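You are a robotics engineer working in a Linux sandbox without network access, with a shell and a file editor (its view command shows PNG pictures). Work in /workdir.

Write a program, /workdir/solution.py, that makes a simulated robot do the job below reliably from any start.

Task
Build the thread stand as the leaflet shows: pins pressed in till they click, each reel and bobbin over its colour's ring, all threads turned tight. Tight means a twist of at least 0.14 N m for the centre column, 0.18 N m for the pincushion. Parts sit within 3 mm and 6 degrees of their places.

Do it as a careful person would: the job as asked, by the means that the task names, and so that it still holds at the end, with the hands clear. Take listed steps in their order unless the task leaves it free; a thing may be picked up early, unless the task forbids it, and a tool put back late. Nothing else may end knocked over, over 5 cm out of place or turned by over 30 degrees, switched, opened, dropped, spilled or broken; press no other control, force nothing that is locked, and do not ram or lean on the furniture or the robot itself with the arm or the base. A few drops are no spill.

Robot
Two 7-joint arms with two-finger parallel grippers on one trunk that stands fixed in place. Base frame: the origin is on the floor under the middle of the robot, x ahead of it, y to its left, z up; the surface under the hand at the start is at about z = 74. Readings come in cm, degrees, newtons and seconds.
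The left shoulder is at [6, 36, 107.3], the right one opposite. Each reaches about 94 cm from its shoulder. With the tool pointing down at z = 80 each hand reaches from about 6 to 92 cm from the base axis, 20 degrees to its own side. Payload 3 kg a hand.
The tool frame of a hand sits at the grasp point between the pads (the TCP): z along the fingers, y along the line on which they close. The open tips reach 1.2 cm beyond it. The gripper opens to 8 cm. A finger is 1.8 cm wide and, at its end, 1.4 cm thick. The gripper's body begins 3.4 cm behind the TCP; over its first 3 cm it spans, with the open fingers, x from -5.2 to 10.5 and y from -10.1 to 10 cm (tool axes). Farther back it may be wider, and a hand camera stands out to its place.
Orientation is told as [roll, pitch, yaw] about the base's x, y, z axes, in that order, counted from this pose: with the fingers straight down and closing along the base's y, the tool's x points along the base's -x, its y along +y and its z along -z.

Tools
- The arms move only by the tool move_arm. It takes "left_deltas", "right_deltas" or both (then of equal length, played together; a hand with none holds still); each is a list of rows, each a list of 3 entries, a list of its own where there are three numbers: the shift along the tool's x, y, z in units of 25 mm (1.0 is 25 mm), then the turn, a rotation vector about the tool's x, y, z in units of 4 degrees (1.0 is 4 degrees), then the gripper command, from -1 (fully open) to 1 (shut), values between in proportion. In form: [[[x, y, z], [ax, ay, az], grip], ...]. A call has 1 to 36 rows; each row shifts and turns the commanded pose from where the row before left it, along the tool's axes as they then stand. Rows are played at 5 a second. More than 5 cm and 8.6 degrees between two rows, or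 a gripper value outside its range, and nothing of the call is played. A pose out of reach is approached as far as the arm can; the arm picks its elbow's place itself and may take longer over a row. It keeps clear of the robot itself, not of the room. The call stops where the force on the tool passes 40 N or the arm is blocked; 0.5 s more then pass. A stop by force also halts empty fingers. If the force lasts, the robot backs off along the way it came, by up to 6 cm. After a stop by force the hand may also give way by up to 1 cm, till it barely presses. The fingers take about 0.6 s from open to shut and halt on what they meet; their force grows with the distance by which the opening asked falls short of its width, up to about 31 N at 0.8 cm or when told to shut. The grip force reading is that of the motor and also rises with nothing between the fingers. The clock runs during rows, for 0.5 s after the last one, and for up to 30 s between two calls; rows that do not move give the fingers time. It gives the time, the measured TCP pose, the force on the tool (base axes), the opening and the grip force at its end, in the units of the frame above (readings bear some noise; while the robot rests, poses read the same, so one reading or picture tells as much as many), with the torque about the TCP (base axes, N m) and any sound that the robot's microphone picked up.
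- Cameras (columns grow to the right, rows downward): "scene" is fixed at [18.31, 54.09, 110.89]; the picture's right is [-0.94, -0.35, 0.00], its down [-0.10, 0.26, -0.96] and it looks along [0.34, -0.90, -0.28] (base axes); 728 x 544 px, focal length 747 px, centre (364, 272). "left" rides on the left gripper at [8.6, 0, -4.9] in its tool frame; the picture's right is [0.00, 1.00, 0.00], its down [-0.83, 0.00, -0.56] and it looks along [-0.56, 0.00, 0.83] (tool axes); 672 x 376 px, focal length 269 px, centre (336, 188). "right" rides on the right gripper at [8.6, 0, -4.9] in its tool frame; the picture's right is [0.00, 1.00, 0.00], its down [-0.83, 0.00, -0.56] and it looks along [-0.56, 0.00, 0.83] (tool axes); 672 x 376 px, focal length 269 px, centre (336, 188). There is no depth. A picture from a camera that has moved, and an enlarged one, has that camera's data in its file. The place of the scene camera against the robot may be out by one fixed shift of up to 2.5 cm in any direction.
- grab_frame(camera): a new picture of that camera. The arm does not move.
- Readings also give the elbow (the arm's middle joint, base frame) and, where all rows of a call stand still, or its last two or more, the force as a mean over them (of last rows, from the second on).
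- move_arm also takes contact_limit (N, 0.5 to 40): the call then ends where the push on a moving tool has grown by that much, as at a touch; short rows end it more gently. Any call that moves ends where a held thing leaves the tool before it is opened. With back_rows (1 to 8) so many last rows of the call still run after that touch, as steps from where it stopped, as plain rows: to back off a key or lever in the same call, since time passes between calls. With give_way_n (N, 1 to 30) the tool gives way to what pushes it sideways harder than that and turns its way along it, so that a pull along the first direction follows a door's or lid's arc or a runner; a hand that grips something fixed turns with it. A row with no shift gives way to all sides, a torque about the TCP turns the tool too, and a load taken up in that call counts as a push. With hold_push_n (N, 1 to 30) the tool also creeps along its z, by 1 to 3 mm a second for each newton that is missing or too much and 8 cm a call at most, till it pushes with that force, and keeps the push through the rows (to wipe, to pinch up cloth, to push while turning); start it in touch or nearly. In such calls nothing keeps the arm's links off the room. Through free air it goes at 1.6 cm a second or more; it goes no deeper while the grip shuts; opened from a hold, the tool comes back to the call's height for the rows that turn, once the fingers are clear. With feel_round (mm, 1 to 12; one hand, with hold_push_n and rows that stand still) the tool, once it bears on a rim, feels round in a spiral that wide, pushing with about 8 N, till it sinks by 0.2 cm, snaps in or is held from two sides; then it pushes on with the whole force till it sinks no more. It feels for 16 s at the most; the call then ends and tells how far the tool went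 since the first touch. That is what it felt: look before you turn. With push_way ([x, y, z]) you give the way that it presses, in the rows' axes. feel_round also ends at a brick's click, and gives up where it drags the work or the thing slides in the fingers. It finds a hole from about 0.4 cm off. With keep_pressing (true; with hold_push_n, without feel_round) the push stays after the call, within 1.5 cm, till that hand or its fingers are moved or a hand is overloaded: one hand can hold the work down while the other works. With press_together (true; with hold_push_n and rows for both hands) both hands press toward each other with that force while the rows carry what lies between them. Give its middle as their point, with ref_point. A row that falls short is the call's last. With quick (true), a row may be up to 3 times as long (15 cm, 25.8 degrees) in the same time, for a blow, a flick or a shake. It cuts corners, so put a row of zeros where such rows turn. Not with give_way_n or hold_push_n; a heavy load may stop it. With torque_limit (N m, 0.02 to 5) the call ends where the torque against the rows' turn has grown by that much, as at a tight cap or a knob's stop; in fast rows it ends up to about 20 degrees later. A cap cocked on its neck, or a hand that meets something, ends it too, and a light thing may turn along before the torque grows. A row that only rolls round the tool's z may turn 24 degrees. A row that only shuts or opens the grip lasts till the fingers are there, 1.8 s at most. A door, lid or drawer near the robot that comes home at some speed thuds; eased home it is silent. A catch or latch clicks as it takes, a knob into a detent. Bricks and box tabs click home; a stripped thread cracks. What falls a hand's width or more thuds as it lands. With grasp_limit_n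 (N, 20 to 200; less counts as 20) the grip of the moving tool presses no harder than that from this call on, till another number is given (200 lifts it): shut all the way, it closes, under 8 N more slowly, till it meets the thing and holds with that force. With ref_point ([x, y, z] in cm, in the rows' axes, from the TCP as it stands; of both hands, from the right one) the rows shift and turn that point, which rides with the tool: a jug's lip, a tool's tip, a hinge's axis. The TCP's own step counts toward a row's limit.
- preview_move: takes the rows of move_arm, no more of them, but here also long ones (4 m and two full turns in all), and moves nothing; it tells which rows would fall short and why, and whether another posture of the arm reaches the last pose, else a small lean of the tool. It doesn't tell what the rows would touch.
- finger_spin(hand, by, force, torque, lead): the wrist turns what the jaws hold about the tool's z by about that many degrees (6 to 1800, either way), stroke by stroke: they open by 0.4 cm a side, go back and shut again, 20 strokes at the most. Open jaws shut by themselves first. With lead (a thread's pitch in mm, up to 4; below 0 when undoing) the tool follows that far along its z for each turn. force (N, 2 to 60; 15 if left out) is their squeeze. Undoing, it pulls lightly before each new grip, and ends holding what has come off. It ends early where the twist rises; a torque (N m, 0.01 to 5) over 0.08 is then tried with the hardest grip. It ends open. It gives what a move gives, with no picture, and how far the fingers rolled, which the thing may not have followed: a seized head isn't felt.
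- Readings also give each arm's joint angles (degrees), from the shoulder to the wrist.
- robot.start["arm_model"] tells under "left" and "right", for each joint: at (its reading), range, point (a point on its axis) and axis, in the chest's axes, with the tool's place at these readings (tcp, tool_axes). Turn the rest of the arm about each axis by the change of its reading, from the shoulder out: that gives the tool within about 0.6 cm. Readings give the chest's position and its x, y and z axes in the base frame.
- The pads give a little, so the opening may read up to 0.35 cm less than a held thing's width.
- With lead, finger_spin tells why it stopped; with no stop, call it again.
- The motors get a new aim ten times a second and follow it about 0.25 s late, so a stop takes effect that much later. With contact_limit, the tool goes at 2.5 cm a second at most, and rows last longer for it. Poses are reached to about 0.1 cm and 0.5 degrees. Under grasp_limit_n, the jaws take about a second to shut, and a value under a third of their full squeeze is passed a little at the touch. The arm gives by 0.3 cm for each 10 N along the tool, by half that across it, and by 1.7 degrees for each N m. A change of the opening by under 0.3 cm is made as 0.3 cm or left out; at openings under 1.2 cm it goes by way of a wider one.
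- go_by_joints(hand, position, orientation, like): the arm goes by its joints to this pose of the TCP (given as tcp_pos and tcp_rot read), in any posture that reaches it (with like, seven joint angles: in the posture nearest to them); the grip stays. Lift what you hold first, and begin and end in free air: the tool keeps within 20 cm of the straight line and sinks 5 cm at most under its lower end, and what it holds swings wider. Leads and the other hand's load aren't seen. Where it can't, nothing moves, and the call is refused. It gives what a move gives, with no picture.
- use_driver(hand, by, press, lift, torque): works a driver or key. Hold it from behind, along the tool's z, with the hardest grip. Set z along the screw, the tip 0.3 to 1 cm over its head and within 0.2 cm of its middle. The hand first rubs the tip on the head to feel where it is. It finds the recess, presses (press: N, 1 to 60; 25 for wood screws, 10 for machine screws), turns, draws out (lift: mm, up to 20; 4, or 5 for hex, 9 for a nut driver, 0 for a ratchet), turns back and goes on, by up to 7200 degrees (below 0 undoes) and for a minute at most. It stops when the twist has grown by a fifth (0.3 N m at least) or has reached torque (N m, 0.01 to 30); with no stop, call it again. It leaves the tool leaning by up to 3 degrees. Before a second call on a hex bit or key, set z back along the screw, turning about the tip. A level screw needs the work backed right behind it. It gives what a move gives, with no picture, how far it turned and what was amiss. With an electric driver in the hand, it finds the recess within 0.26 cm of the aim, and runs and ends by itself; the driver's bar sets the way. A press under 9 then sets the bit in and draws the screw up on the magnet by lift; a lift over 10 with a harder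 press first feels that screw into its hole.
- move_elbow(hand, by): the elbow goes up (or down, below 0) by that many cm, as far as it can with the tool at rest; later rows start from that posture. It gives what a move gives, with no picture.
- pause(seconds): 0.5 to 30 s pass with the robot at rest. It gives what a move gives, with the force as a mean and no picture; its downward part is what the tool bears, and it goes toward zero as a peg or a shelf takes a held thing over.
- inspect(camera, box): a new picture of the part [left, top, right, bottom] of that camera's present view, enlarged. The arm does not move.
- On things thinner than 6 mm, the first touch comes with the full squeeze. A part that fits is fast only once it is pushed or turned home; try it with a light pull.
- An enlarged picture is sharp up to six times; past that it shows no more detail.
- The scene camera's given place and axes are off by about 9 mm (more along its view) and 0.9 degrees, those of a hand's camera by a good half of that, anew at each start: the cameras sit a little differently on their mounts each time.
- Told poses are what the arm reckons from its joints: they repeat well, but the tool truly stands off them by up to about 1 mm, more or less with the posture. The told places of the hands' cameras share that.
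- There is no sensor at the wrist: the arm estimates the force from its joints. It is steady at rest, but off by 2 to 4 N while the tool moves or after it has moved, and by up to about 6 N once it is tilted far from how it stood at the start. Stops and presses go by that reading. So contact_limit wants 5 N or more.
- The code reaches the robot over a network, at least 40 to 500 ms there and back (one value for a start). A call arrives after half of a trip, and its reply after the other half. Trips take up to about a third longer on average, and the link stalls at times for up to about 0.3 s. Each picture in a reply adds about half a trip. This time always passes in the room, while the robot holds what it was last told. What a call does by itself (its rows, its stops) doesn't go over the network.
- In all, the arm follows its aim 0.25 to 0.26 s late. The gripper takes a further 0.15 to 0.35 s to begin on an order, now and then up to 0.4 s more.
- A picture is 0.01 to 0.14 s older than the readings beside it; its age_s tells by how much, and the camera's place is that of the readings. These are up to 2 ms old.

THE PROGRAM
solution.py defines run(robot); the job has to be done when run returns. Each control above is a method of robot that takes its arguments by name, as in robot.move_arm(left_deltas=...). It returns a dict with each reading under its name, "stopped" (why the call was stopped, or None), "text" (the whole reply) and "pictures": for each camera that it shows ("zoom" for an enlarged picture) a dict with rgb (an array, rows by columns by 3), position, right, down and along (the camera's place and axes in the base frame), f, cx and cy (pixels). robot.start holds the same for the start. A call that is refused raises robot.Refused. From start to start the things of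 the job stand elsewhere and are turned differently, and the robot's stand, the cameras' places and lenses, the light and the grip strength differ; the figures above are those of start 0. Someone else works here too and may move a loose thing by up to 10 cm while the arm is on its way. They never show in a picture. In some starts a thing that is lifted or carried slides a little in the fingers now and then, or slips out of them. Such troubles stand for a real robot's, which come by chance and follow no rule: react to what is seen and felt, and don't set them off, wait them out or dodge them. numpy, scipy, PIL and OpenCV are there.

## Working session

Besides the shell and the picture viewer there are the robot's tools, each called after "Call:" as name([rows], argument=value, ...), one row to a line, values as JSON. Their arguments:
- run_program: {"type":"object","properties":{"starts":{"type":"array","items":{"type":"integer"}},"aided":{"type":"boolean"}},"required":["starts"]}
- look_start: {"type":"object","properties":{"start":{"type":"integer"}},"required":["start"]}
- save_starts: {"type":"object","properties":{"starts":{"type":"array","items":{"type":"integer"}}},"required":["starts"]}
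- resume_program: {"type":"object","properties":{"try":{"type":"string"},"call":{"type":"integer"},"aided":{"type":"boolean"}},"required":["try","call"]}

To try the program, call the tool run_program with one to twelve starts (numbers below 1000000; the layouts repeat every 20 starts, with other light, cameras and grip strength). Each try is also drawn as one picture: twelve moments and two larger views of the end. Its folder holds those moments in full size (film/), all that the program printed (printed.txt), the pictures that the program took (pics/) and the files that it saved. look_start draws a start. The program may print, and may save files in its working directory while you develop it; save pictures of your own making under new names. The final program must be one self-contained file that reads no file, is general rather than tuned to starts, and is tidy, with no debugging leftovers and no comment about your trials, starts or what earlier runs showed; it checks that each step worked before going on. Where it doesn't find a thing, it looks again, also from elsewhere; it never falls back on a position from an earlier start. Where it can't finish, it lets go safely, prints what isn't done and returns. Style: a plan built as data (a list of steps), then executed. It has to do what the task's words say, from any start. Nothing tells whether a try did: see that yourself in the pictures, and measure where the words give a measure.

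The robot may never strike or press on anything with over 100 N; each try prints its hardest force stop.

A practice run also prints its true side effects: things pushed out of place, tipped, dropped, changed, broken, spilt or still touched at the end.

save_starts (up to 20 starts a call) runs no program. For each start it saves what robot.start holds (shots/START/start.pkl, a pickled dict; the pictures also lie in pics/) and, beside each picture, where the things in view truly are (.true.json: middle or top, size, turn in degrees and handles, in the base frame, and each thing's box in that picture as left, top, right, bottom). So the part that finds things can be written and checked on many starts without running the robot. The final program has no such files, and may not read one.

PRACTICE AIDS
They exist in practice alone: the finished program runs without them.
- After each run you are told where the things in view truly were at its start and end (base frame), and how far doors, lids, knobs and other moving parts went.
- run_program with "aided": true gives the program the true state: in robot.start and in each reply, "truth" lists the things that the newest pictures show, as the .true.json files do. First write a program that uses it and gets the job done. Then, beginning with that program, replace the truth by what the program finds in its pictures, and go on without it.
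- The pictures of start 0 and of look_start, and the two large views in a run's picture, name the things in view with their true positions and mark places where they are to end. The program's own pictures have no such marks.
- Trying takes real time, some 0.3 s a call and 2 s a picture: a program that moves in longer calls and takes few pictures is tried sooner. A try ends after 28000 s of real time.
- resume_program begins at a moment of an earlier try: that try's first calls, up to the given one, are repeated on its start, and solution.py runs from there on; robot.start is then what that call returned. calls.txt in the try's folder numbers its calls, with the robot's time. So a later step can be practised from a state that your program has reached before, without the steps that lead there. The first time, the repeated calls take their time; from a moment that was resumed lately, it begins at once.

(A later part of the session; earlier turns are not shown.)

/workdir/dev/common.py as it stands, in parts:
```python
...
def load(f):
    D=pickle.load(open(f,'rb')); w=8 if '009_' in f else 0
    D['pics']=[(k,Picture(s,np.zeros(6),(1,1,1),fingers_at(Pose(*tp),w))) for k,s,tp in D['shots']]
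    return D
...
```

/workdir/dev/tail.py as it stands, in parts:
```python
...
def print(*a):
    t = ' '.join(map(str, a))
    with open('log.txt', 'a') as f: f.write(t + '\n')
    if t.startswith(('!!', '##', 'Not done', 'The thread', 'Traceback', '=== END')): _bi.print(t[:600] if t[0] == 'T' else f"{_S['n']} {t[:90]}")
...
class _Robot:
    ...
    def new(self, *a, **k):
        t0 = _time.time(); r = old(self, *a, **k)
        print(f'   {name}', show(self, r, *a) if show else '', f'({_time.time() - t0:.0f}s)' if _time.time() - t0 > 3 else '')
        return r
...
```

```bash
cd /workdir; awk '/=== button dish/{f=1} f' runs/025_start59/log.txt | cut -c1-250 | head -90
```

```text
=== button dish call 310 wall 746
   next_move button dish right cost 2.4 yaw 100 tilt -0 roll 0 direct 
  311 t1062 l move_a36  [37.99 50.39 107.96] [0.2 0.0 0.1] F[0 0 0] w2.86 J[6 -40 -27 151 -18 68 -8] 
  312 t1067 r move_a20  [56.17 -43.46 79.96] [0.0 -0.1 100.0] F[1 2 -1] w2.16 J[3 23 -10 135 10 22 -116] 
  313 picture pick/new
   refit button dish True [51.63 -44.29 74.00] ax[0.00 -0.00 1.00] [0.88 0.37 0.89] 
  314 t1069 r move_a3  [56.17 -43.46 79.97] [0.0 -0.1 100.0] F[1 2 -1] w2.16 J[3 23 -10 135 10 22 -116] 
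  315 t1072 r move_a9 {'contact_limit': 10} [56.19 -43.54 76.17] [0.0 -0.1 100.0] F[2 1 -1] w2.16 J[0 29 -7 133 12 18 -117] 
  316 t1074 r move_a3  [56.19 -43.54 76.17] [0.0 -0.1 100.0] F[2 1 -1] w0.39 J[0 29 -7 133 12 18 -117] 
   pick button dish held [-0.05 4.60 2.17] ax[-0.00 -0.00 -1.00] (8s)
  317 t1081 r move_a26  [50.76 -20.76 89.74] [0.0 -0.1 100.0] F[0 -0 -2] w0.39 J[19 4 0 143 0 33 -81] 
  318 picture line_up/engage
   measure_load [-0.05 4.52 2.17] ax[-0.00 -0.00 -1.00] [0.79 0.77 0.77] 
   track_stand True [46.07 -21.49 73.99] -90.0 [0.36 0.33] 
  319 t1086 r move_a5  [50.54 -20.83 88.96] [0.0 -0.1 100.0] F[1 1 -2] w0.39 J[19 5 0 143 0 32 -81] 
  320 t1087 r move_a5  [50.56 -20.74 88.96] [0.0 -0.1 100.0] F[1 1 -1] w0.39 J[19 5 0 143 0 32 -81] 
  321 t1091 r move_a12 {'contact_limit': 7} [50.59 -20.75 87.02] [0.0 -0.1 100.0] F[1 0 -0] w0.39 J[18 8 0 143 0 29 -81] 
   lower True above 0.16 lead 1.70 gap 0.10 foot [-0.00 -0.06] load [-0.05 4.52 2.17] 
  322 t1092 r move_a3  [50.59 -20.74 86.94] [0.0 -0.1 100.0] F[1 0 -0] w2.18 J[18 8 0 143 0 29 -81] 
  323 t1094 r move_a6  [50.54 -20.78 90.48] [0.0 -0.1 100.0] F[2 -0 -1] w2.18 J[18 3 1 143 0 34 -81] 
  324 picture leave/rest
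   track_stand True [45.99 -21.47 73.99] -90.6 [0.19 0.20] 
!! the button dish is not seen on its seat
=== button dish call 324 wall 771
  325 t1099 r move_a6  [50.57 -20.80 96.81] [0.0 -0.1 100.0] F[1 -0 -1] w2.18 J[18 -4 1 141 0 44 -81] 
  326 t1101 r move_a3  [50.57 -20.80 96.82] [0.0 -0.1 100.0] F[1 -0 -1] w0.00 J[18 -5 1 141 0 44 -81] 
  327 t1106 r move_a22  [45.98 -21.52 92.46] [-0.1 20.3 -14.9] F[0 0 -0] w0.00 J[14 2 2 138 12 58 23] 
  328 picture look_at/looks_round
  329 t1111 r move_a16  [45.95 -21.68 92.47] [0.2 20.1 54.7] F[2 0 0] w0.00 J[17 2 6 138 -12 58 -23] 
  330 picture look_at/looks_round
  331 t1116 r move_a16  [47.83 -24.44 92.13] [0.0 10.2 119.8] F[2 -0 -1] w0.00 J[15 -5 2 150 -18 34 -88] 
  332 picture look_at/looks_round
   seek button dish True [46.11 -21.46 84.70] ax[0.01 0.01 1.00] [0.81 0.81 1.85] 
  333 t1123 r move_a15  [46.92 -19.92 96.31] [0.0 19.8 65.1] F[1 0 -1] w0.00 J[17 -1 9 135 -14 62 -31] 
  334 picture look_at/looks_round
  335 t1128 r move_a19  [47.82 -22.20 96.34] [0.2 20.3 -25.1] F[1 -0 0] w0.00 J[10 -1 3 135 14 63 30] 
  336 picture look_at/looks_round
   refit button dish True [46.11 -21.48 84.70] ax[0.01 0.01 1.00] [0.84 0.96 1.63] 
=== pincushion call 336 wall 786
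   next_move pincushion left cost 7.8 yaw 80 tilt 0 roll 0 direct 
  337 t1135 r move_a18  [38.11 -50.43 107.92] [-0.1 0.1 -0.1] F[2 1 -1] w0.00 J[-1 -38 -21 151 -14 66 -12] 
  338 t1144 l move_a36  [35.86 -31.99 88.19] [-0.2 0.0 79.3] F[-0 -0 -2] w5.38 J[107 75 -73 72 70 79 119] left hand out of reach, approached as far as the arm can: row 35 (row 35: the arm would meet the other arm; short by 1.0 cm and 1.0 degrees)
  339 t1145 l move_a10  [35.95 -31.89 88.17] [-0.2 0.0 79.5] F[0 -1 -2] w5.38 J[107 75 -73 72 70 79 119] left hand out of reach, approached as far as the arm can: row 1 (row 1: the arm would meet the other arm; short by 1.4 cm and 1.0 degrees)
  340 t1146 l move_e {'by': 30} [35.94 -31.89 88.17] [-0.2 0.0 79.5] F[0 -1 -2] w5.38 J[107 75 -73 72 70 79 119] left hand out of reach, approached as far as the arm can: row 1
  341 t1148 l move_a8  [36.06 -31.93 100.00] [-0.1 0.0 79.5] F[0 -1 -1] w5.38 J[106 81 -97 66 85 100 119] 
  342 t1154 l go_by_ {'position': [25.36851825108292, -7.918794390982612, 107.31], 'orientation': [0, 0, -66.2021603757966], 'like': [-66.2021603757966, -11.51924486798982, -0.0, 131.29822232649056, 0.0, 60.221022541473914, 0.0]} [25.34 -7.89 107.28]
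  343 t1159 l move_a26  [35.18 -32.11 81.45] [0.3 0.1 77.7] F[-0 0 -1] w5.38 J[-76 -74 119 72 64 69 119] left hand out of reach, approached as far as the arm can: row 21 (row 21: joint 7 at its end (1 is at the shoulder); short by 0.7 cm and 3.0 degr
  344 t1160 l move_e {'by': 30} [35.12 -32.11 81.45] [0.3 0.2 77.5] F[0 0 -1] w5.38 J[-76 -73 119 72 64 69 119] left hand out of reach, approached as far as the arm can: row 1
  345 t1161 l move_a12  [35.13 -32.14 82.23] [0.3 0.2 77.5] F[0 -0 -1] w5.38 J[-76 -73 119 72 64 70 119] left hand out of reach, approached as far as the arm can: row 1 (row 1: the arm would meet the other arm; short by 1.0 cm and 0.0 degrees)
  346 t1166 l go_by_ {'position': [24.868249977246847, -8.136029984538283, 107.31], 'orientation': [0, 0, -66.85318551909222], 'like': [-66.85318551909222, -11.51924486798982, -0.0, 131.29822232649056, 3.0648320001109733e-31, 60.221022541473914, 0.0]
!! the left arm falls short of its goal
=== pincushion call 346 wall 799
   next_move pincushion left cost 7.8 yaw 80 tilt 0 roll 0 direct 
  347 t1171 l move_a26  [34.96 -32.06 81.48] [0.0 -0.1 76.8] F[1 -1 -1] w5.38 J[-77 -72 121 72 61 68 119] left hand out of reach, approached as far as the arm can: row 21 (row 21: joint 7 at its end (1 is at the shoulder); short by 0.8 cm and 3.0 deg
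  348 t1173 l move_e {'by': 30} [34.99 -32.03 81.45] [0.0 -0.2 76.7] F[1 -1 -1] w5.38 J[-77 -72 121 72 61 68 118] left hand out of reach, approached as far as the arm can: row 1
  349 t1176 l move_a12  [35.01 -31.92 99.92] [0.0 -0.2 76.7] F[1 -0 -1] w5.38 J[-73 -68 101 68 65 89 119] 
  350 t1180 l go_by_ {'position': [24.81721316881199, -8.157813448578118, 107.31], 'orientation': [0, 0, -66.91942328344258], 'like': [-66.91942328344258, -11.51924486798982, -0.0, 131.29822232649056, 1.5796400822539389e-15, 60.2210225414739, 0.0]} [
  351 t1185 l move_a26  [35.09 -32.06 81.33] [0.1 -0.4 77.4] F[1 -0 0] w5.38 J[-76 -73 120 72 62 69 119] left hand out of reach, approached as far as the arm can: row 21 (row 21: joint 7 at its end (1 is at the shoulder); short by 0.7 cm and 3.0 degr
  352 t1187 l move_e {'by': 30} [35.05 -32.07 81.35] [0.0 -0.3 77.2] F[1 -0 0] w5.38 J[-76 -73 120 72 63 69 119] left hand out of reach, approached as far as the arm can: row 1
  353 t1188 l move_a12  [35.05 -32.05 81.44] [0.0 -0.3 77.2] F[1 -0 -0] w5.38 J[-76 -73 120 72 62 69 119] left hand out of reach, approached as far as the arm can: row 1 (row 1: the arm would meet the other arm; short by 1.7 cm and 0.0 degrees)
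  354 t1192 l go_by_ {'position': [24.845471724699394, -8.14576078711854, 107.31], 'orientation': [0, 0, -66.8827521532822], 'like': [-66.8827521532822, -11.519244867989832, -0.0, 131.2982223264906, 1.5796400822539387e-15, 60.221022541473914, 0.0]} [
!! the left arm falls short of its goal
=== pincushion call 354 wall 808
   next_move pincushion left cost 7.8 yaw 80 tilt 0 roll 0 direct 
  355 t1198 l move_a26  [35.05 -32.13 81.50] [-0.1 -0.1 76.8] F[1 -2 -0] w5.38 J[-77 -72 121 72 61 68 119] left hand out of reach, approached as far as the arm can: row 21 (row 21: joint 7 at its end (1 is at the shoulder); short by 0.8 cm and 3.0 de
  356 t1199 l move_e {'by': 30} [35.03 -32.12 81.51] [-0.1 0.0 76.7] F[1 -1 -0] w5.38 J[-77 -72 121 72 61 68 118] left hand out of reach, approached as far as the arm can: row 1
  357 t1202 l move_a12  [34.95 -32.15 99.97] [-0.1 0.0 76.7] F[0 -0 -0] w5.38 J[-73 -68 101 68 65 89 119] 
  358 t1207 l go_by_ {'position': [24.81811716172469, -8.157428214146947, 107.31], 'orientation': [0, 0, -66.91825032671098], 'like': [-66.91825032671098, -11.51924486798982, -0.0, 131.29822232649056, 0.0, 60.221022541473914, 0.0]} [24.82 -8.16 107.3
  359 t1212 l move_a26  [34.98 -32.01 81.28] [0.3 -0.2 77.4] F[0 0 -0] w5.38 J[-76 -73 120 72 63 69 119] left hand out of reach, approached as far as the arm can: row 21 (row 21: joint 7 at its end (1 is at the shoulder); short by 0.7 cm and 3.0 degr
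  360 t1213 l move_e {'by': 30} [34.96 -32.00 81.30] [0.3 -0.1 77.3] F[0 0 -0] w5.38 J[-76 -73 120 72 63 69 119] left hand out of reach, approached as far as the arm can: row 1
  361 t1214 l move_a12  [34.94 -32.02 81.52] [0.3 -0.1 77.2] F[0 0 0] w5.38 J[-76 -73 120 72 63 69 119] left hand out of reach, approached as far as the arm can: row 1 (row 1: the arm would meet the other arm; short by 1.6 cm and 0.0 degrees)
  362 t1218 l go_by_ {'position': [24.792074353757304, -8.168517537753004, 107.31], 'orientation': [0, 0, -66.95203752088723], 'like': [-66.95203752088723, -11.51924486798982, -0.0, 131.29822232649056, -9.194496000332917e-31, 60.221022541473914, 0.0]
!! the left arm falls short of its goal
=== pincushion call 362 wall 816
   next_move pincushion left cost 7.8 yaw 80 tilt 0 roll 0 direct 
  363 t1224 l move_a26  [34.99 -32.04 81.36] [0.5 -0.2 77.0] F[-0 -2 -0] w5.38 J[-78 -71 123 72 60 68 119] left hand out of reach, approached as far as the arm can: row 21 (row 21: joint 7 at its end (1 is at the shoulder); short by 0.8 cm and 3.0 de
  364 t1225 l move_e {'by': 30} [34.98 -32.04 81.36] [0.4 -0.2 77.0] F[0 -2 -0] w5.38 J[-78 -71 123 72 60 68 119] left hand out of reach, approached as far as the arm can: row 1
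  365 t1228 l move_a12  [34.96 -31.94 99.96] [0.3 -0.1 77.0] F[0 0 -1] w5.38 J[-73 -68 100 68 66 90 119] 
  366 t1233 l go_by_ {'position': [24.80937912600895, -8.16115099149927, 107.31], 'orientation': [0, 0, -66.92958775017536], 'like': [-66.92958775017536, -11.51924486798982, -0.0, 131.29822232649056, -1.5796400822539408e-15, 60.221022541473914, 0.0]}
  367 t1238 l move_a26  [35.08 -32.14 81.43] [0.4 0.3 77.4] F[-1 1 -1] w5.38 J[-76 -73 120 72 64 69 118] left hand out of reach, approached as far as the arm can: row 21 (row 21: joint 7 at its end (1 is at the shoulder); short by 0.7 cm and 3.0 degr
  368 t1239 l move_e {'by': 30} [35.06 -32.14 81.44] [0.3 0.4 77.2] F[0 0 -1] w5.38 J[-76 -73 120 72 64 69 118] left hand out of reach, approached as far as the arm can: row 1
  369 t1240 l move_a12  [35.04 -32.14 81.53] [0.3 0.4 77.2] F[-0 -0 -2] w5.38 J[-76 -73 120 72 64 69 118] left hand out of reach, approached as far as the arm can: row 1 (row 1: the arm would meet the other arm; short by 1.7 cm and 0.0 degrees)
  370 t1245 l go_by_ {'position': [24.818927087014714, -8.157083047836863, 107.31], 'orientation': [0, 0, -66.91719941672632], 'like': [-66.91719941672632, -11.51924486798982, -0.0, 131.29822232649056, 0.0, 60.221022541473914, 0.0]} [24.82 -8.21 107.
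!! the left arm falls short of its goal
=== pincushion call 370 wall 826
   next_move pincushion left cost 7.8 yaw 80 tilt 0 roll 0 direct 
  371 t1250 l move_a26  [34.94 -32.14 81.28] [0.3 0.0 77.1] F[1 -1 -1] w5.38 J[-76 -73 121 72 62 68 119] left hand out of reach, approached as far as the arm can: row 21 (row 21: joint 7 at its end (1 is at the shoulder); short by 0.7 cm and 3.0 degr
  372 t1252 l move_e {'by': 30} [34.91 -32.13 81.35] [0.2 0.2 77.0] F[0 -1 -1] w5.38 J[-76 -72 121 72 62 68 118] left hand out of reach, approached as far as the arm can: row 1
  373 t1253 l move_a12  [34.91 -32.13 82.25] [0.2 0.2 77.0] F[0 -0 -2] w5.38 J[-76 -72 120 73 62 69 118] left hand out of reach, approached as far as the arm can: row 1 (row 1: the arm would meet the other arm; short by 0.9 cm and 0.0 degrees)
  374 t1257 l go_by_ {'position': [24.749890275781688, -8.186441525043463, 107.31], 'orientation': [0, 0, -67.00674796323577], 'like': [-67.00674796323577, -11.51924486798982, -0.0, 131.29822232649056, 1.5796400822539387e-15, 60.221022541473914, 0.0]
```

```bash
cd /workdir && awk '/=== green bobbin/{f=1} f' runs/025_start60/log.txt | cut -c1-250 | head -60
```

```text
=== green bobbin call 239 wall 574
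   next_move green bobbin right cost 3.6 yaw 70 tilt 0 roll 0 direct 
  240 t806 r move_a29  [44.61 -39.61 79.51] [0.0 0.1 70.1] F[0 -0 -0] w3.31 J[15 13 -16 157 18 12 -88] 
  241 picture pick/new
   refit green bobbin True [44.64 -39.81 74.00] ax[0.00 -0.00 1.00] [0.90 1.00 1.00] 
  242 t808 r move_a3  [44.61 -39.61 79.51] [0.0 0.1 70.1] F[0 -0 -0] w3.31 J[15 13 -16 157 18 12 -88] 
  243 t811 r move_a9 {'contact_limit': 10} [44.58 -39.62 75.70] [0.0 0.1 70.1] F[2 0 0] w3.31 J[7 21 -7 154 25 6 -94] 
  244 t812 r move_a5  [44.65 -39.77 75.56] [0.0 0.1 70.1] F[0 1 1] w3.31 J[7 21 -7 154 25 6 -94] 
  245 t814 r move_a3  [44.65 -39.76 75.56] [0.0 0.1 70.1] F[0 1 1] w1.91 J[7 21 -7 154 25 6 -94] 
   pick green bobbin held [0.05 -0.00 1.56] ax[0.00 -0.00 -1.00] (8s)
  246 t819 r move_a17  [42.36 -32.40 85.62] [0.0 0.2 90.3] F[0 1 -0] w1.91 J[24 -3 -19 162 -4 21 -82] 
  247 picture line_up/engage
   measure_load [0.08 0.03 1.56] ax[0.00 -0.00 -1.00] [0.92 1.00 0.77] 
   track_stand True [46.05 -26.42 73.99] -89.5 [0.26 0.24] [0.10 0.29] [0.80 0.64] [0.60 0.46] [0.25 0.21] [0.56 0.53] 
  248 t823 r move_a5  [42.49 -32.43 84.78] [0.0 0.2 90.3] F[2 1 -0] w1.91 J[24 -1 -18 162 -2 19 -83] 
  249 t824 r move_a5  [42.54 -32.49 84.77] [0.0 0.2 90.3] F[2 0 0] w1.91 J[24 -1 -19 162 -2 19 -83] 
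  250 t826 r move_a5  [42.57 -32.50 84.82] [0.0 0.2 90.3] F[1 1 1] w1.94 J[24 -1 -19 162 -2 19 -83] 
  251 t828 r move_a5  [42.47 -32.61 84.76] [0.0 0.2 90.3] F[2 0 0] w1.94 J[24 -1 -19 162 -2 19 -83] 
  252 t832 r move_a15 {'contact_limit': 7} [42.48 -32.61 82.30] [0.0 0.2 90.3] F[2 0 0] w1.94 J[24 4 -17 162 4 14 -88] 
   lower True above 0.05 lead 2.10 gap 0.10 foot [-0.04 0.05] load [0.08 0.03 1.56] (4s)
  253 t834 r move_a3  [42.47 -32.61 82.30] [0.0 0.2 90.3] F[1 0 0] w3.35 J[24 4 -17 162 4 14 -88] 
  254 t836 r move_a6  [42.46 -32.60 85.74] [0.0 0.2 90.3] F[1 -1 1] w3.35 J[23 -4 -18 162 -4 21 -82] 
  255 picture leave/rest
   track_stand True [46.03 -26.37 73.99] -89.2 [0.55 0.43] [0.31 0.26] [0.03 0.24] [0.83 0.66] [0.37 0.29] 
=== blue bobbin call 255 wall 601
   next_move blue bobbin right cost 6.0 yaw -120 tilt 22 roll 0 direct 
  256 t846 r move_a36  [30.83 -34.08 104.77] [-0.2 14.9 -51.4] F[-0 1 -1] w3.35 J[-9 -50 5 163 14 78 41] 
  257 t851 r move_a35  [33.93 -33.28 95.70] [-0.1 22.0 -120.1] F[1 1 -0] w3.35 J[-68 -99 66 174 87 112 64] right hand out of reach, approached as far as the arm can: row 19 (row 19: joint 2, 4 at its end (1 is at the shoulder); short by 1.2 cm and 0.
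  258 t852 r move_e {'by': 30} [33.93 -33.27 95.71] [-0.1 22.1 -120.1] F[1 1 -1] w3.35 J[-68 -99 66 174 87 112 64] right hand out of reach, approached as far as the arm can: row 1
  259 t854 r move_a5  [33.94 -33.27 99.98] [0.0 22.0 -120.1] F[1 1 -1] w3.35 J[-65 -89 54 171 74 104 66] 
  260 t857 r go_by_ {'position': [53.78051289211911, -31.321919580071413, 107.28], 'orientation': [0, 0, 5.604918981424271], 'like': [5.604918981424271, -11.519244867991638, -0.0, 131.2982223264925, 0.0, 60.2210225414738, 0.0]} [53.80 -31.35 107.28] 
  261 t863 r move_a24  [33.87 -33.29 79.59] [0.1 22.1 -119.9] F[0 -0 0] w3.35 J[13 4 -3 167 106 18 25] 
  262 picture pick/new
   refit blue bobbin True [33.79 -33.42 74.00] ax[0.00 0.00 1.00] [0.87 0.95 1.00] 
  263 t865 r move_a3  [33.82 -33.33 79.59] [0.1 22.1 -119.9] F[0 0 -0] w3.35 J[13 4 -3 167 107 18 25] 
  264 t867 r move_a9 {'contact_limit': 10} [33.80 -33.34 75.71] [0.1 22.1 -119.9] F[1 1 0] w3.35 J[13 14 -5 162 118 21 11] 
  265 t869 r move_a5  [33.81 -33.44 75.64] [0.1 22.1 -119.9] F[-0 0 1] w3.35 J[13 15 -5 162 118 21 10] 
  266 t871 r move_a3  [33.81 -33.44 75.64] [0.1 22.1 -119.9] F[0 0 2] w2.02 J[13 15 -5 162 118 21 10] 
   pick blue bobbin held [-0.61 0.00 1.52] ax[0.38 0.00 -0.93] (13s)
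  267 t878 r move_a36  [33.82 -33.50 95.61] [0.1 22.2 -119.9] F[0 0 -1] w2.02 J[-118 32 118 152 164 -33 -46] right hand out of reach, approached as far as the arm can: row 18 (row 18: joint 5, 6 at its end (1 is at the shoulder); short by 0.8 cm and 
  268 t879 r move_e {'by': 30} [33.81 -33.48 95.59] [0.2 22.2 -119.9] F[0 0 -1] w2.02 J[-118 32 118 152 164 -33 -45] right hand out of reach, approached as far as the arm can: row 1
  269 t880 r move_a5  [33.73 -33.40 95.68] [0.1 22.2 -119.9] F[2 1 -1] w2.02 J[-118 32 119 152 164 -33 -45] right hand out of reach, approached as far as the arm can: row 1 (row 1: joint 5, 6 at its end (1 is at the shoulder); short by 1.3 cm and 0.0
!! the right arm refuses: it found no way there; nothing moved
=== blue bobbin call 270 wall 620
  271 t882 r move_a14  [37.77 -32.95 93.06] [0.9 22.5 -107.6] F[0 1 -1] w2.02 J[-95 30 95 143 164 -32 -60] right hand out of reach, approached as far as the arm can: row 4 (row 4: joint 5, 6 at its end (1 is at the shoulder); short by 0.9 cm and 3.0 
  272 t883 r move_e {'by': 30} [37.75 -32.96 93.06] [0.9 22.5 -107.7] F[0 1 -1] w2.02 J[-95 30 95 143 164 -32 -60] right hand out of reach, approached as far as the arm can: row 1
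  273 t884 r move_a6  [37.74 -32.97 93.26] [0.9 22.5 -107.7] F[1 1 -1] w2.02 J[-95 30 96 143 164 -33 -60] right hand out of reach, approached as far as the arm can: row 1 (row 1: joint 5, 6 at its end (1 is at the shoulder); short by 1.5 cm and 0.0 d
!! the right arm refuses: it found no way there; nothing moved
=== blue bobbin call 274 wall 623
  275 t885 r move_a12  [39.22 -32.76 92.04] [2.1 22.1 -101.8] F[0 0 -0] w2.02 J[-86 30 88 140 164 -33 -65] right hand out of reach, approached as far as the arm can: row 3 (row 3: joint 5, 6 at its end (1 is at the shoulder); short by 1.0 cm and 3.0 
  276 t886 r move_e {'by': 30} [39.18 -32.75 92.05] [2.0 22.2 -101.9] F[-0 0 -0] w2.02 J[-86 30 88 140 164 -33 -65] right hand out of reach, approached as far as the arm can: row 1
  277 t887 r move_a6  [39.16 -32.77 92.34] [2.0 22.2 -101.9] F[0 -0 -1] w2.02 J[-87 30 88 140 164 -33 -65] right hand out of reach, approached as far as the arm can: row 1 (row 1: joint 5, 6 at its end (1 is at the shoulder); short by 1.7 cm and 0.0 
!! the right arm refuses: it found no way there; nothing moved
=== blue bobbin call 278 wall 625
  279 t889 r move_a12  [40.32 -32.51 91.46] [3.0 22.0 -97.8] F[-0 0 0] w2.02 J[-81 30 82 138 164 -33 -70] right hand out of reach, approached as far as the arm can: row 4 (row 4: joint 5, 6 at its end (1 is at the shoulder); short by 2.8 cm and 8.0 d
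  280 t890 r move_e {'by': 30} [40.32 -32.53 91.45] [3.0 22.1 -97.8] F[-0 0 0] w2.02 J[-81 30 82 138 164 -33 -70] right hand out of reach, approached as far as the arm can: row 1
  281 t891 r move_a7  [40.10 -32.55 92.16] [4.3 21.7 -97.4] F[0 0 -1] w2.02 J[-84 29 86 139 165 -32 -70] right hand out of reach, approached as far as the arm can: row 1 (row 1: joint 5, 6 at its end (1 is at the shoulder); short by 1.0 cm and 1.0 de
!! the right arm refuses: it found no way there; nothing moved
=== blue bobbin call 282 wall 628
  283 t893 r move_a11  [40.95 -32.46 91.51] [4.4 21.6 -95.3] F[0 0 -1] w2.02 J[-80 31 82 137 163 -33 -70] right hand out of reach, approached as far as the arm can: row 3 (row 3: joint 5, 6 at its end (1 is at the shoulder); short by 2.0 cm and 5.0 d
```

```bash
cd /workdir && cat > solution.py <<'EOF'
import numpy as np
from scipy.spatial.transform import Rotation
DOWN=Rotation.from_euler('y',180,degrees=True).as_matrix()
def show(tag,r):
    print(tag, {k:v for k,v in r.items() if k not in('pictures','text') and not k.startswith('left') and not k.startswith('chest')}); print('   TEXT', r['text'][:900].replace('\n',' | ') if 'preview' in tag else '')
def run(robot):
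    s=robot.start
    F=Rotation.from_euler('xyz',s['right_tcp_rot'],degrees=True).as_matrix()@DOWN
    up=(F.T@np.array([0,0,1.0]))
    for h in (4,10,14,20):
        show(f'preview one row {h}',robot.preview_move(right_deltas=[[(up*h/2.5).tolist(),[0,0,0],1]]))
    show('preview 17 rows',robot.preview_move(right_deltas=[[(up*20/17/2.5).tolist(),[0,0,0],1]]*17))
    for k in range(5):
        r=robot.move_arm(right_deltas=[[(up*4/3/2.5).tolist(),[0,0,0],1]]*3); print(r['right_tcp_pos'],r['right_joint angles'],r['right_elbow'])
    for pos,yaw,like in [([54,-31,107],5,[5,-11,0,131,0,60,0]),([54,-31,107],-110,[5,-11,0,131,0,60,115]),([54,-31,98],-110,[5,-11,0,131,0,60,115]),([50,-33,120],-110,[5,-11,0,131,0,60,115]),([54,-31,107],-110,None)]:
        try:
            r=robot.go_by_joints(hand='right',position=pos,orientation=[0,0,yaw],**({'like':like} if like else {})); print('ok',pos,yaw,like,r['right_joint angles']); break
        except robot.Refused as e: print('refused',pos,yaw,like,e)
EOF
python - <<'EOF'
import pickle
s=pickle.load(open('/workdir/shots/0/start.pkl','rb'))
for side in ('right','left'):
    m=s['arm_model'][side]; print(side, m['range'], m['point'][0])
EOF
```

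```text
right [[-164.0, 164.0], [-99.0, 99.0], [-164.0, 164.0], [6.0, 174.0], [-164.0, 164.0], [-33.0, 179.0], [-209.0, 119.0]] [6.0, -36.0, 0.0]
left [[-164.0, 164.0], [-99.0, 99.0], [-164.0, 164.0], [6.0, 174.0], [-164.0, 164.0], [-33.0, 179.0], [-209.0, 119.0]] [6.0, 36.0, 0.0]
```

Call:
resume_program(try="runs/025_start60", call=266, aided=true)

```text
start 60: the program ran to its end; ended at 882 s after 11 calls; force stops 0; side effects: rs blue bobbin is still touched; picture: runs/026_start60/film.png
truly, at the start (base frame, cm): stand base middle [46.0, -26.5, 75.8], turned -90.0 degrees; red reel middle [36.3, -7.9, 76.1], turned 138.0 degrees; red bobbin middle [42.3, -3.5, 74.6], turned 121.0 degrees; yellow reel middle [53.7, -13.3, 76.1], turned 90.0 degrees; yellow bobbin middle [42.2, -11.5, 74.6], turned 82.0 degrees; blue reel middle [60.7, 9.6, 76.1], turned 173.0 degrees; blue bobbin middle [33.8, -33.5, 74.6], turned 58.0 degrees; green reel middle [35.8, 0.4, 76.1], turned -91.0 degrees; green bobbin middle [44.7, -39.9, 74.6], turned 132.0 degrees; thimble middle [43.3, -57.0, 75.1], turned 34.0 degrees; button dish middle [48.6, -48.4, 74.9], turned 3.0 degrees; reel pin middle [49.5, 3.5, 78.4], turned 90.0 degrees; reel pin middle [49.5, -1.5, 78.4], turned 90.0 degrees; reel pin middle [49.5, -6.5, 78.4], turned 90.0 degrees; reel pin middle [49.5, -11.5, 78.4], turned 90.0 degrees; centre column middle [36.0, -40.5, 75.6], turned -46.0 degrees
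truly, at the end (base frame, cm): stand base middle [46.0, -26.5, 75.8], turned -90.0 degrees; red reel middle [42.4, -20.1, 78.6], turned 3.0 degrees; red bobbin middle [42.3, -3.5, 74.6], turned 121.0 degrees; yellow reel middle [49.6, -20.2, 78.6], turned 99.0 degrees; yellow bobbin middle [42.2, -11.5, 74.6], turned 82.0 degrees; blue reel middle [49.7, -32.6, 78.6], turned 152.0 degrees; blue bobbin middle [54.4, -31.0, 106.1], turned -178.0 degrees; green bobbin middle [42.5, -32.7, 81.3], turned 166.0 degrees; button dish middle [48.6, -48.4, 74.9], turned 3.0 degrees; reel pin middle [42.4, -20.2, 79.0], turned 91.0 degrees; reel pin middle [49.7, -20.3, 79.0], turned 80.0 degrees; reel pin middle [49.6, -32.7, 79.0], turned 91.0 degrees; reel pin middle [42.4, -32.7, 79.0], turned 60.0 degrees; centre column middle [46.0, -26.5, 81.3], turned 40.0 degrees; leaflet middle [73.2, -17.0, 87.3], turned -92.0 degrees
78.6], 'size': [3.2, 3.2, 4.2], 'yaw': 3.0, 'tilt': 179, 'foot_top_z': [76.5, 80.7]}, {'name': 'red bobbin', 'centre': [42.3, -3.5, 74.6], 'size': [2.1, 2.1, 1.2], 'yaw': 121.0, 'tilt': 0, 'foot_top_z': [74.0, 75.2]}, {'name': 'yellow reel', 'centre': [49.6, -20.2, 78.6], 'size': [3.2, 3.2, 4.2], 'yaw': 99.0, 'tilt': 1, 'foot_top_z': [76.5, 80.7]}, {'name': 'yellow bobbin', 'centre': [42.2, -11.5, 74.6], 'size': [2.1, 2.1, 1.2], 'yaw': 82.0, 'tilt': 0, 'foot_top_z': [74.0, 75.2]}, {'name': 'blue reel', 'centre': [49.7, -32.6, 78.6], 'size': [3.2, 3.2, 4.2], 'yaw': 152.0, 'tilt': 1, 'foot_top_z': [76.5, 80.7]}, {'name': 'blue bobbin', 'centre': [33.8, -33.5, 74.6], 'size': [2.1, 2.1, 1.2], 'yaw': 58.0, 'tilt': 0, 'foot_top_z': [74.0, 75.2]}, {'name': 'green reel', 'centre': [42.5, -32.7, 78.6], 'size': [3.2, 3.2, 4.2], 'yaw': -92.0, 'tilt': 0, 'foot_top_z':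 [76.5, 80.7]}, {'name': 'green bobbin', 'centre': [42.5, -32.7, 81.3], 'size': [2.1, 2.1, 1.2], 'yaw': 166.0, 'tilt': 0, 'foot_top_z': [80.7, 81.9]}, {'name': 'thimble', 'centre': [43.3, -57.0, 75.1], 'size': [1.8, 1.8, 2.2], 'yaw': 34.0, 'tilt': 0, 'foot_top_z': [74.0, 76.2]}, {'name': 'button dish', 'centre': [48.6, -48.4, 74.9], 'size': [9.6, 9.6, 1.8], 'yaw': 3.0, 'tilt': 0, 'foot_top_z': [74.0, 75.8]}, {'name': 'reel pin', 'centre': [42.4, -20.2, 79.0], 'size': [1.6, 1.6, 7.6], 'yaw': 91.0, 'tilt': 1, 'foot_top_z': [75.1, 82.8]}, {'name': 'reel pin', 'centre': [49.7, -20.3, 79.0], 'size': [1.6, 1.6, 7.6], 'yaw': 80.0, 'tilt': 1, 'foot_top_z': [75.1, 82.8]}, {'name': 'reel pin', 'centre': [49.6, -32.7, 79.0], 'size': [1.6, 1.6, 7.6], 'yaw': 91.0, 'tilt': 1, 'foot_top_z': [75.1, 82.8]}, {'name': 'reel pin', 'centre': [42.4, -32.7, 79.0], 'size': [1.6, 1.6, 7.6], 'yaw': 60.0, 'tilt': 0, 'foot_top_z': [75.1, 82.8]}, {'name': 'centre column', 'centre': [46.0, -26.5, 81.3], 'size': [3.2, 3.2, 10.2], 'yaw': 40.0, 'tilt': 0, 'foot_top_z': [76.2, 86.4]}]}
   TEXT every row is in reach
[33.82, -33.47, 79.67] [12.8, 3.5, -3.3, 166.9, 105.9, 17.7, 25.1] [15.99, -34.21, 138.29]
[33.79, -33.43, 83.65] [13.0, -9.0, -2.5, 173.3, 86.6, 16.2, 46.1] [9.2, -35.59, 139.8]
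[33.76, -33.4, 83.96] [2.7, -10.2, 8.0, 173.7, 85.8, 18.0, 47.6] [8.39, -34.69, 139.8]
[33.84, -33.42, 84.03] [-1.9, -10.5, 12.7, 173.7, 85.7, 18.8, 47.9] [8.2, -34.28, 139.81]
[33.85, -33.43, 84.04] [-7.0, -10.8, 17.9, 173.7, 86.1, 19.8, 47.8] [8.09, -33.7, 139.8]
ok [54, -31, 107] 5 [5, -11, 0, 131, 0, 60, 0] [2.5, -11.0, 3.4, 131.1, 0.7, 59.9, 0.7]
```

View /workdir/runs/025_start59/film.png

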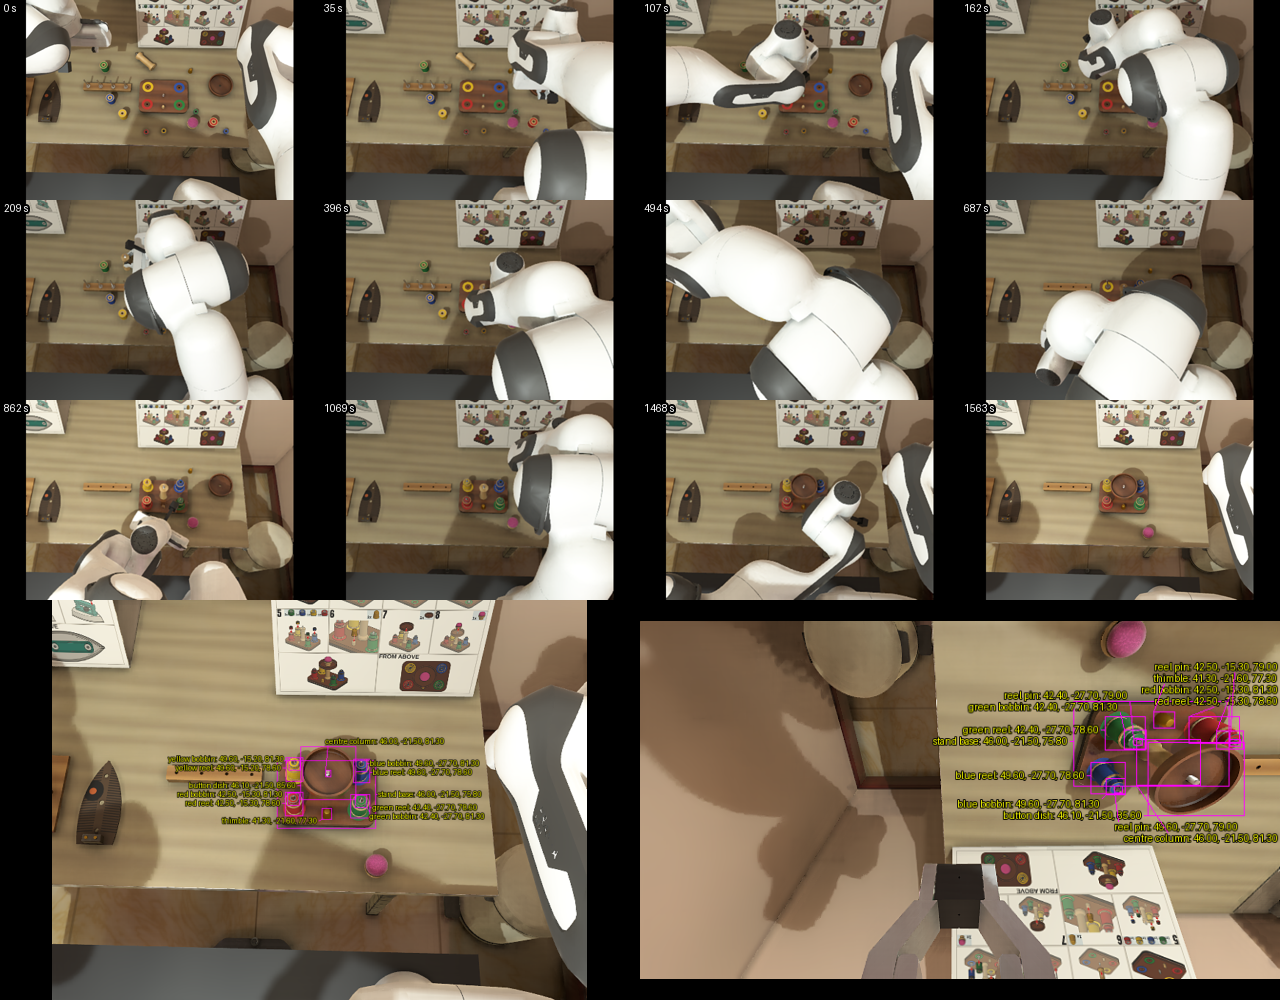

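```bash
cd /workdir && grep -v "^preview one row\|^preview 17" runs/026_start60/printed.txt | cut -c1-330 | head -12; grep "^preview" runs/026_start60/printed.txt | cut -c1-200; python - <<'EOF'
from PIL import Image
ims=[Image.open(f'/workdir/shots/{s}/pics/000_{c}.png').convert('RGB') for s in (19,0) for c in ('scene','right')]
G=Image.new('RGB',(1400,1088))
for i,im in enumerate(ims): G.paste(im,(i%2*728,i//2*544))
G.save('/workdir/pics/a.png')
EOF
cat shots/19/pics/000_right.json; cat shots/0/pics/000_right.json
```

```text
   TEXT every row is in reach
   TEXT every row is in reach
   TEXT every row is in reach
   TEXT every row is in reach
   TEXT every row is in reach
[33.82, -33.47, 79.67] [12.8, 3.5, -3.3, 166.9, 105.9, 17.7, 25.1] [15.99, -34.21, 138.29]
[33.79, -33.43, 83.65] [13.0, -9.0, -2.5, 173.3, 86.6, 16.2, 46.1] [9.2, -35.59, 139.8]
[33.76, -33.4, 83.96] [2.7, -10.2, 8.0, 173.7, 85.8, 18.0, 47.6] [8.39, -34.69, 139.8]
[33.84, -33.42, 84.03] [-1.9, -10.5, 12.7, 173.7, 85.7, 18.8, 47.9] [8.2, -34.28, 139.81]
[33.85, -33.43, 84.04] [-7.0, -10.8, 17.9, 173.7, 86.1, 19.8, 47.8] [8.09, -33.7, 139.8]
ok [54, -31, 107] 5 [5, -11, 0, 131, 0, 60, 0] [2.5, -11.0, 3.4, 131.1, 0.7, 59.9, 0.7]
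preview one row 4 {'stopped': None, 'every row is in reach': '', 'truth': [{'name': 'stand base', 'centre': [46.0, -26.5, 75.8], 'size': [19.0, 13.2, 3.7], 'yaw': -90.0, 'tilt': 0, 'foot_top_z': [74.0
preview one row 10 {'stopped': None, 'every row is in reach': '', 'truth': [{'name': 'stand base', 'centre': [46.0, -26.5, 75.8], 'size': [19.0, 13.2, 3.7], 'yaw': -90.0, 'tilt': 0, 'foot_top_z': [74.
preview one row 14 {'stopped': None, 'every row is in reach': '', 'truth': [{'name': 'stand base', 'centre': [46.0, -26.5, 75.8], 'size': [19.0, 13.2, 3.7], 'yaw': -90.0, 'tilt': 0, 'foot_top_z': [74.
preview one row 20 {'stopped': None, 'every row is in reach': '', 'truth': [{'name': 'stand base', 'centre': [46.0, -26.5, 75.8], 'size': [19.0, 13.2, 3.7], 'yaw': -90.0, 'tilt': 0, 'foot_top_z': [74.
preview 17 rows {'stopped': None, 'every row is in reach': '', 'truth': [{'name': 'stand base', 'centre': [46.0, -26.5, 75.8], 'size': [19.0, 13.2, 3.7], 'yaw': -90.0, 'tilt': 0, 'foot_top_z': [74.0, 
{"position": [32.57, -49.98, 109.94], "right": [-0.0048, 1.0, -0.0024], "down": [0.8251, 0.0053, 0.5649], "along": [0.5649, 0.0008, -0.8251], "f": 268.8, "cx": 336.0, "cy": 188.0, "age_s": 0.05}{"position": [38.5, -50.98, 112.58], "right": [-0.0016, 1.0, 0.0009], "down": [0.8263, 0.0008, 0.5631], "along": [0.5631, 0.0016, -0.8263], "f": 268.8, "cx": 336.0, "cy": 188.0, "age_s": 0.103}
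```

View /workdir/pics/a.png

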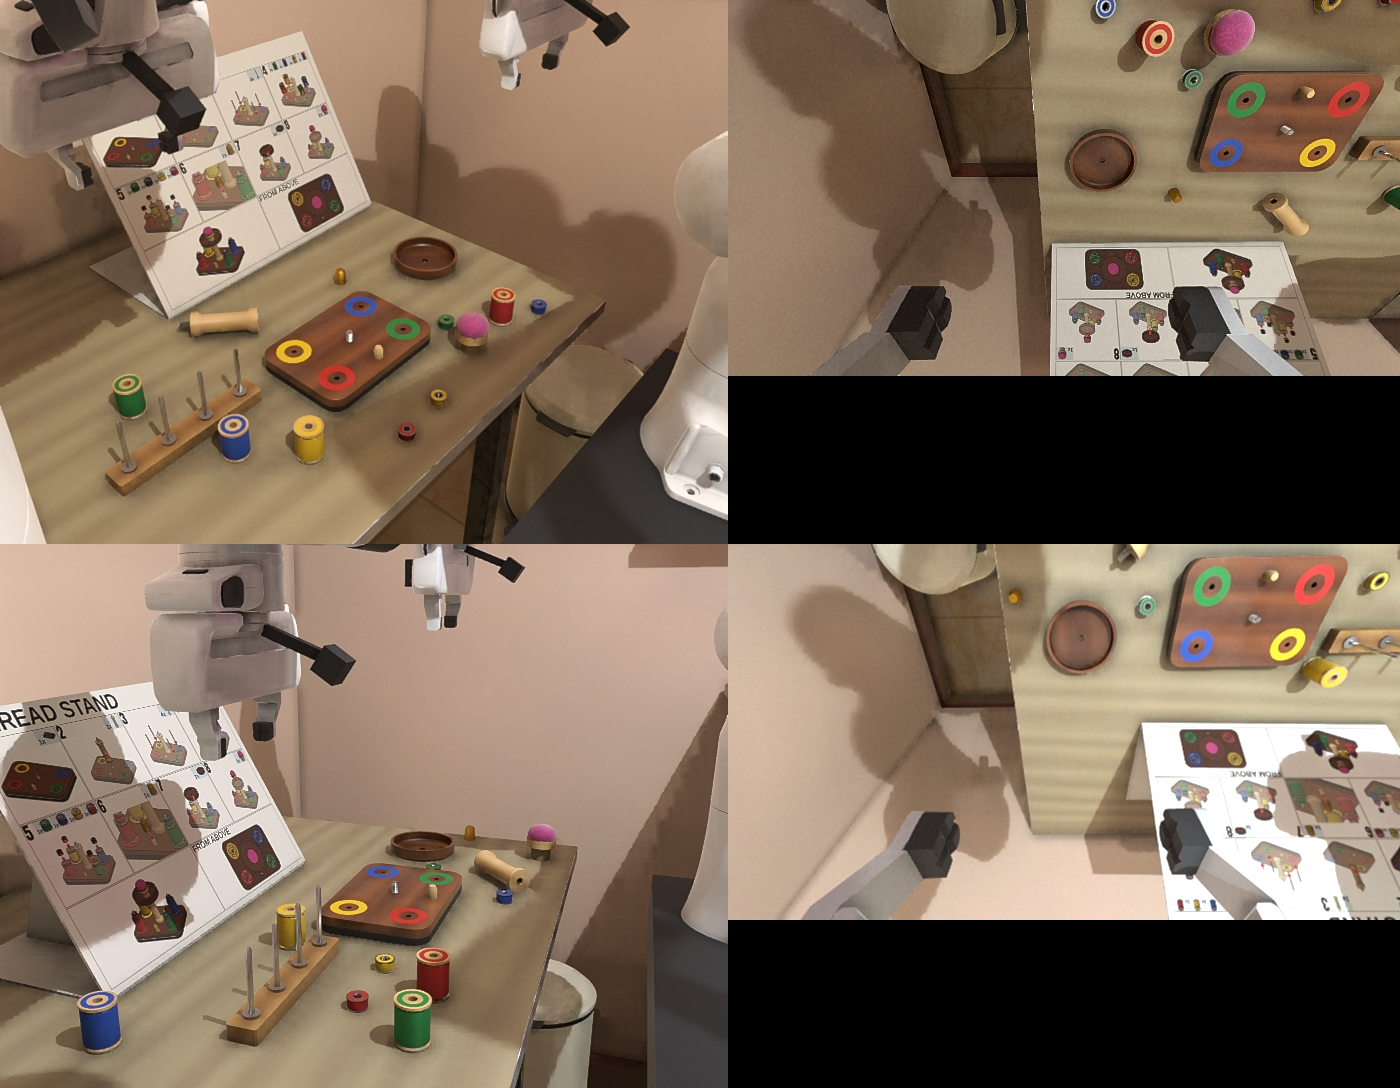

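```bash
cd /workdir && cat > solution.py <<'EOF'
import numpy as np
from scipy.spatial.transform import Rotation
DOWN=Rotation.from_euler('y',180,degrees=True).as_matrix()
def run(robot):
    s=robot.start; print(s['right_tcp_pos'],s['right_joint angles'])
    def go(pos,yaw,like):
        try:
            r=robot.go_by_joints(hand='right',position=pos,orientation=[0,0,yaw],**({'like':like} if like else {})); print('ok',pos,yaw,like,r['right_joint angles']); return True
        except robot.Refused as e: print('refused',pos,yaw,like,str(e)[:30])
    N=[5,-11,0,131,0,60,0]
    for pos,yaw,like in [([54,-31,107],5,N),([54,-31,120],5,N),([54,-31,96],5,N),([44,-31,107],5,N),([64,-31,107],5,N),([54,-31,107],-110,N),([44,-31,120],5,N),([44,-15,107],25,N),([44,-55,107],-25,N),([54,-31,107],5,None),([54,-31,107],-110,None)]:
        if go(pos,yaw,like): break
    for pos,yaw,like in [([54,-31,107],5,N),([54,-31,120],5,N),([44,-31,120],5,N)]:
        if go(pos,yaw,like): break
EOF
```

```text
(no output)
```

Call:
resume_program(try="runs/025_start60", call=269, aided=true)

```text
start 60: the program ran to its end; ended at 883 s after 14 calls; force stops 0; side effects: rs blue bobbin is still touched; picture: runs/027_start60/film.png
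truly, at the start (base frame, cm): stand base middle [46.0, -26.5, 75.8], turned -90.0 degrees; red reel middle [36.3, -7.9, 76.1], turned 138.0 degrees; red bobbin middle [42.3, -3.5, 74.6], turned 121.0 degrees; yellow reel middle [53.7, -13.3, 76.1], turned 90.0 degrees; yellow bobbin middle [42.2, -11.5, 74.6], turned 82.0 degrees; blue reel middle [60.7, 9.6, 76.1], turned 173.0 degrees; blue bobbin middle [33.8, -33.5, 74.6], turned 58.0 degrees; green reel middle [35.8, 0.4, 76.1], turned -91.0 degrees; green bobbin middle [44.7, -39.9, 74.6], turned 132.0 degrees; thimble middle [43.3, -57.0, 75.1], turned 34.0 degrees; button dish middle [48.6, -48.4, 74.9], turned 3.0 degrees; reel pin middle [49.5, 3.5, 78.4], turned 90.0 degrees; reel pin middle [49.5, -1.5, 78.4], turned 90.0 degrees; reel pin middle [49.5, -6.5, 78.4], turned 90.0 degrees; reel pin middle [49.5, -11.5, 78.4], turned 90.0 degrees; centre column middle [36.0, -40.5, 75.6], turned -46.0 degrees
truly, at the end (base frame, cm): stand base middle [46.0, -26.5, 75.8], turned -90.0 degrees; red reel middle [42.4, -20.1, 78.6], turned 3.0 degrees; yellow reel middle [49.6, -20.2, 78.6], turned 99.0 degrees; blue reel middle [49.7, -32.6, 78.6], turned 152.0 degrees; blue bobbin middle [33.8, -33.4, 94.6], turned 58.0 degrees; green reel middle [42.5, -32.7, 78.6], turned -92.0 degrees; green bobbin middle [42.5, -32.7, 81.3], turned 166.0 degrees; thimble middle [43.3, -57.0, 75.1], turned 34.0 degrees; button dish middle [48.6, -48.4, 74.9], turned 3.0 degrees; reel pin middle [42.4, -20.2, 79.0], turned 91.0 degrees; reel pin middle [49.6, -32.7, 79.0], turned 91.0 degrees; reel pin middle [42.4, -32.7, 79.0], turned 60.0 degrees; centre column middle [46.0, -26.5, 81.3], turned 40.0 degrees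; pincushion middle [31.6, -51.6, 76.5], turned 140.0 degrees; handle nut middle [45.0, 44.9, 86.7], turned -90.0 degrees; iron handle middle [45.0, 39.2, 83.1], turned -90.0 degrees
[33.82, -33.36, 95.71] [-117.7, 31.7, 118.8, 151.8, 163.7, -33.0, -45.1]
refused [54, -31, 107] 5 [5, -11, 0, 131, 0, 60, 0] it found no way there; nothing
refused [54, -31, 120] 5 [5, -11, 0, 131, 0, 60, 0] it found no way there; nothing
refused [54, -31, 96] 5 [5, -11, 0, 131, 0, 60, 0] it found no way there; nothing
refused [44, -31, 107] 5 [5, -11, 0, 131, 0, 60, 0] it found no way there; nothing
refused [64, -31, 107] 5 [5, -11, 0, 131, 0, 60, 0] it found no way there; nothing
refused [54, -31, 107] -110 [5, -11, 0, 131, 0, 60, 0] it found no way there; nothing
refused [44, -31, 120] 5 [5, -11, 0, 131, 0, 60, 0] it found no way there; nothing
refused [44, -15, 107] 25 [5, -11, 0, 131, 0, 60, 0] it found no way there; nothing
refused [44, -55, 107] -25 [5, -11, 0, 131, 0, 60, 0] it found no way there; nothing
refused [54, -31, 107] 5 None it found no way there; nothing
refused [54, -31, 107] -110 None it found no way there; nothing
refused [54, -31, 107] 5 [5, -11, 0, 131, 0, 60, 0] it found no way there; nothing
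refused [54, -31, 120] 5 [5, -11, 0, 131, 0, 60, 0] it found no way there; nothing
refused [44, -31, 120] 5 [5, -11, 0, 131, 0, 60, 0] it found no way there; nothing
```

```bash
cd /workdir && cat > solution.py <<'EOF'
import numpy as np
from scipy.spatial.transform import Rotation
DOWN=Rotation.from_euler('y',180,degrees=True).as_matrix()
def run(robot):
    r=robot.start; print(r['right_tcp_pos'],r['right_joint angles'])
    def go(pos,yaw,like):
        try:
            r=robot.go_by_joints(hand='right',position=pos,orientation=[0,0,yaw],**({'like':like} if like else {})); print('ok',pos,yaw,like,r['right_joint angles']); return True
        except robot.Refused as e: print('refused',pos,yaw,bool(like),end='; ')
    N=[5,-11,0,131,0,60,0]
    for k in range(5):
        F=Rotation.from_euler('xyz',r['right_tcp_rot'],degrees=True).as_matrix()@DOWN
        up=F.T@np.array([0,0,1.0])
        r=robot.move_arm(right_deltas=[[(-up*1/2.5).tolist(),[0,0,0],1]]*2); print('\n',r['right_tcp_pos'],r['right_joint angles'])
        if any(go(*a) for a in [([54,-31,107],5,N),([54,-31,107],-110,N),([54,-31,107],5,None)]): break
EOF
```

```text
(no output)
```

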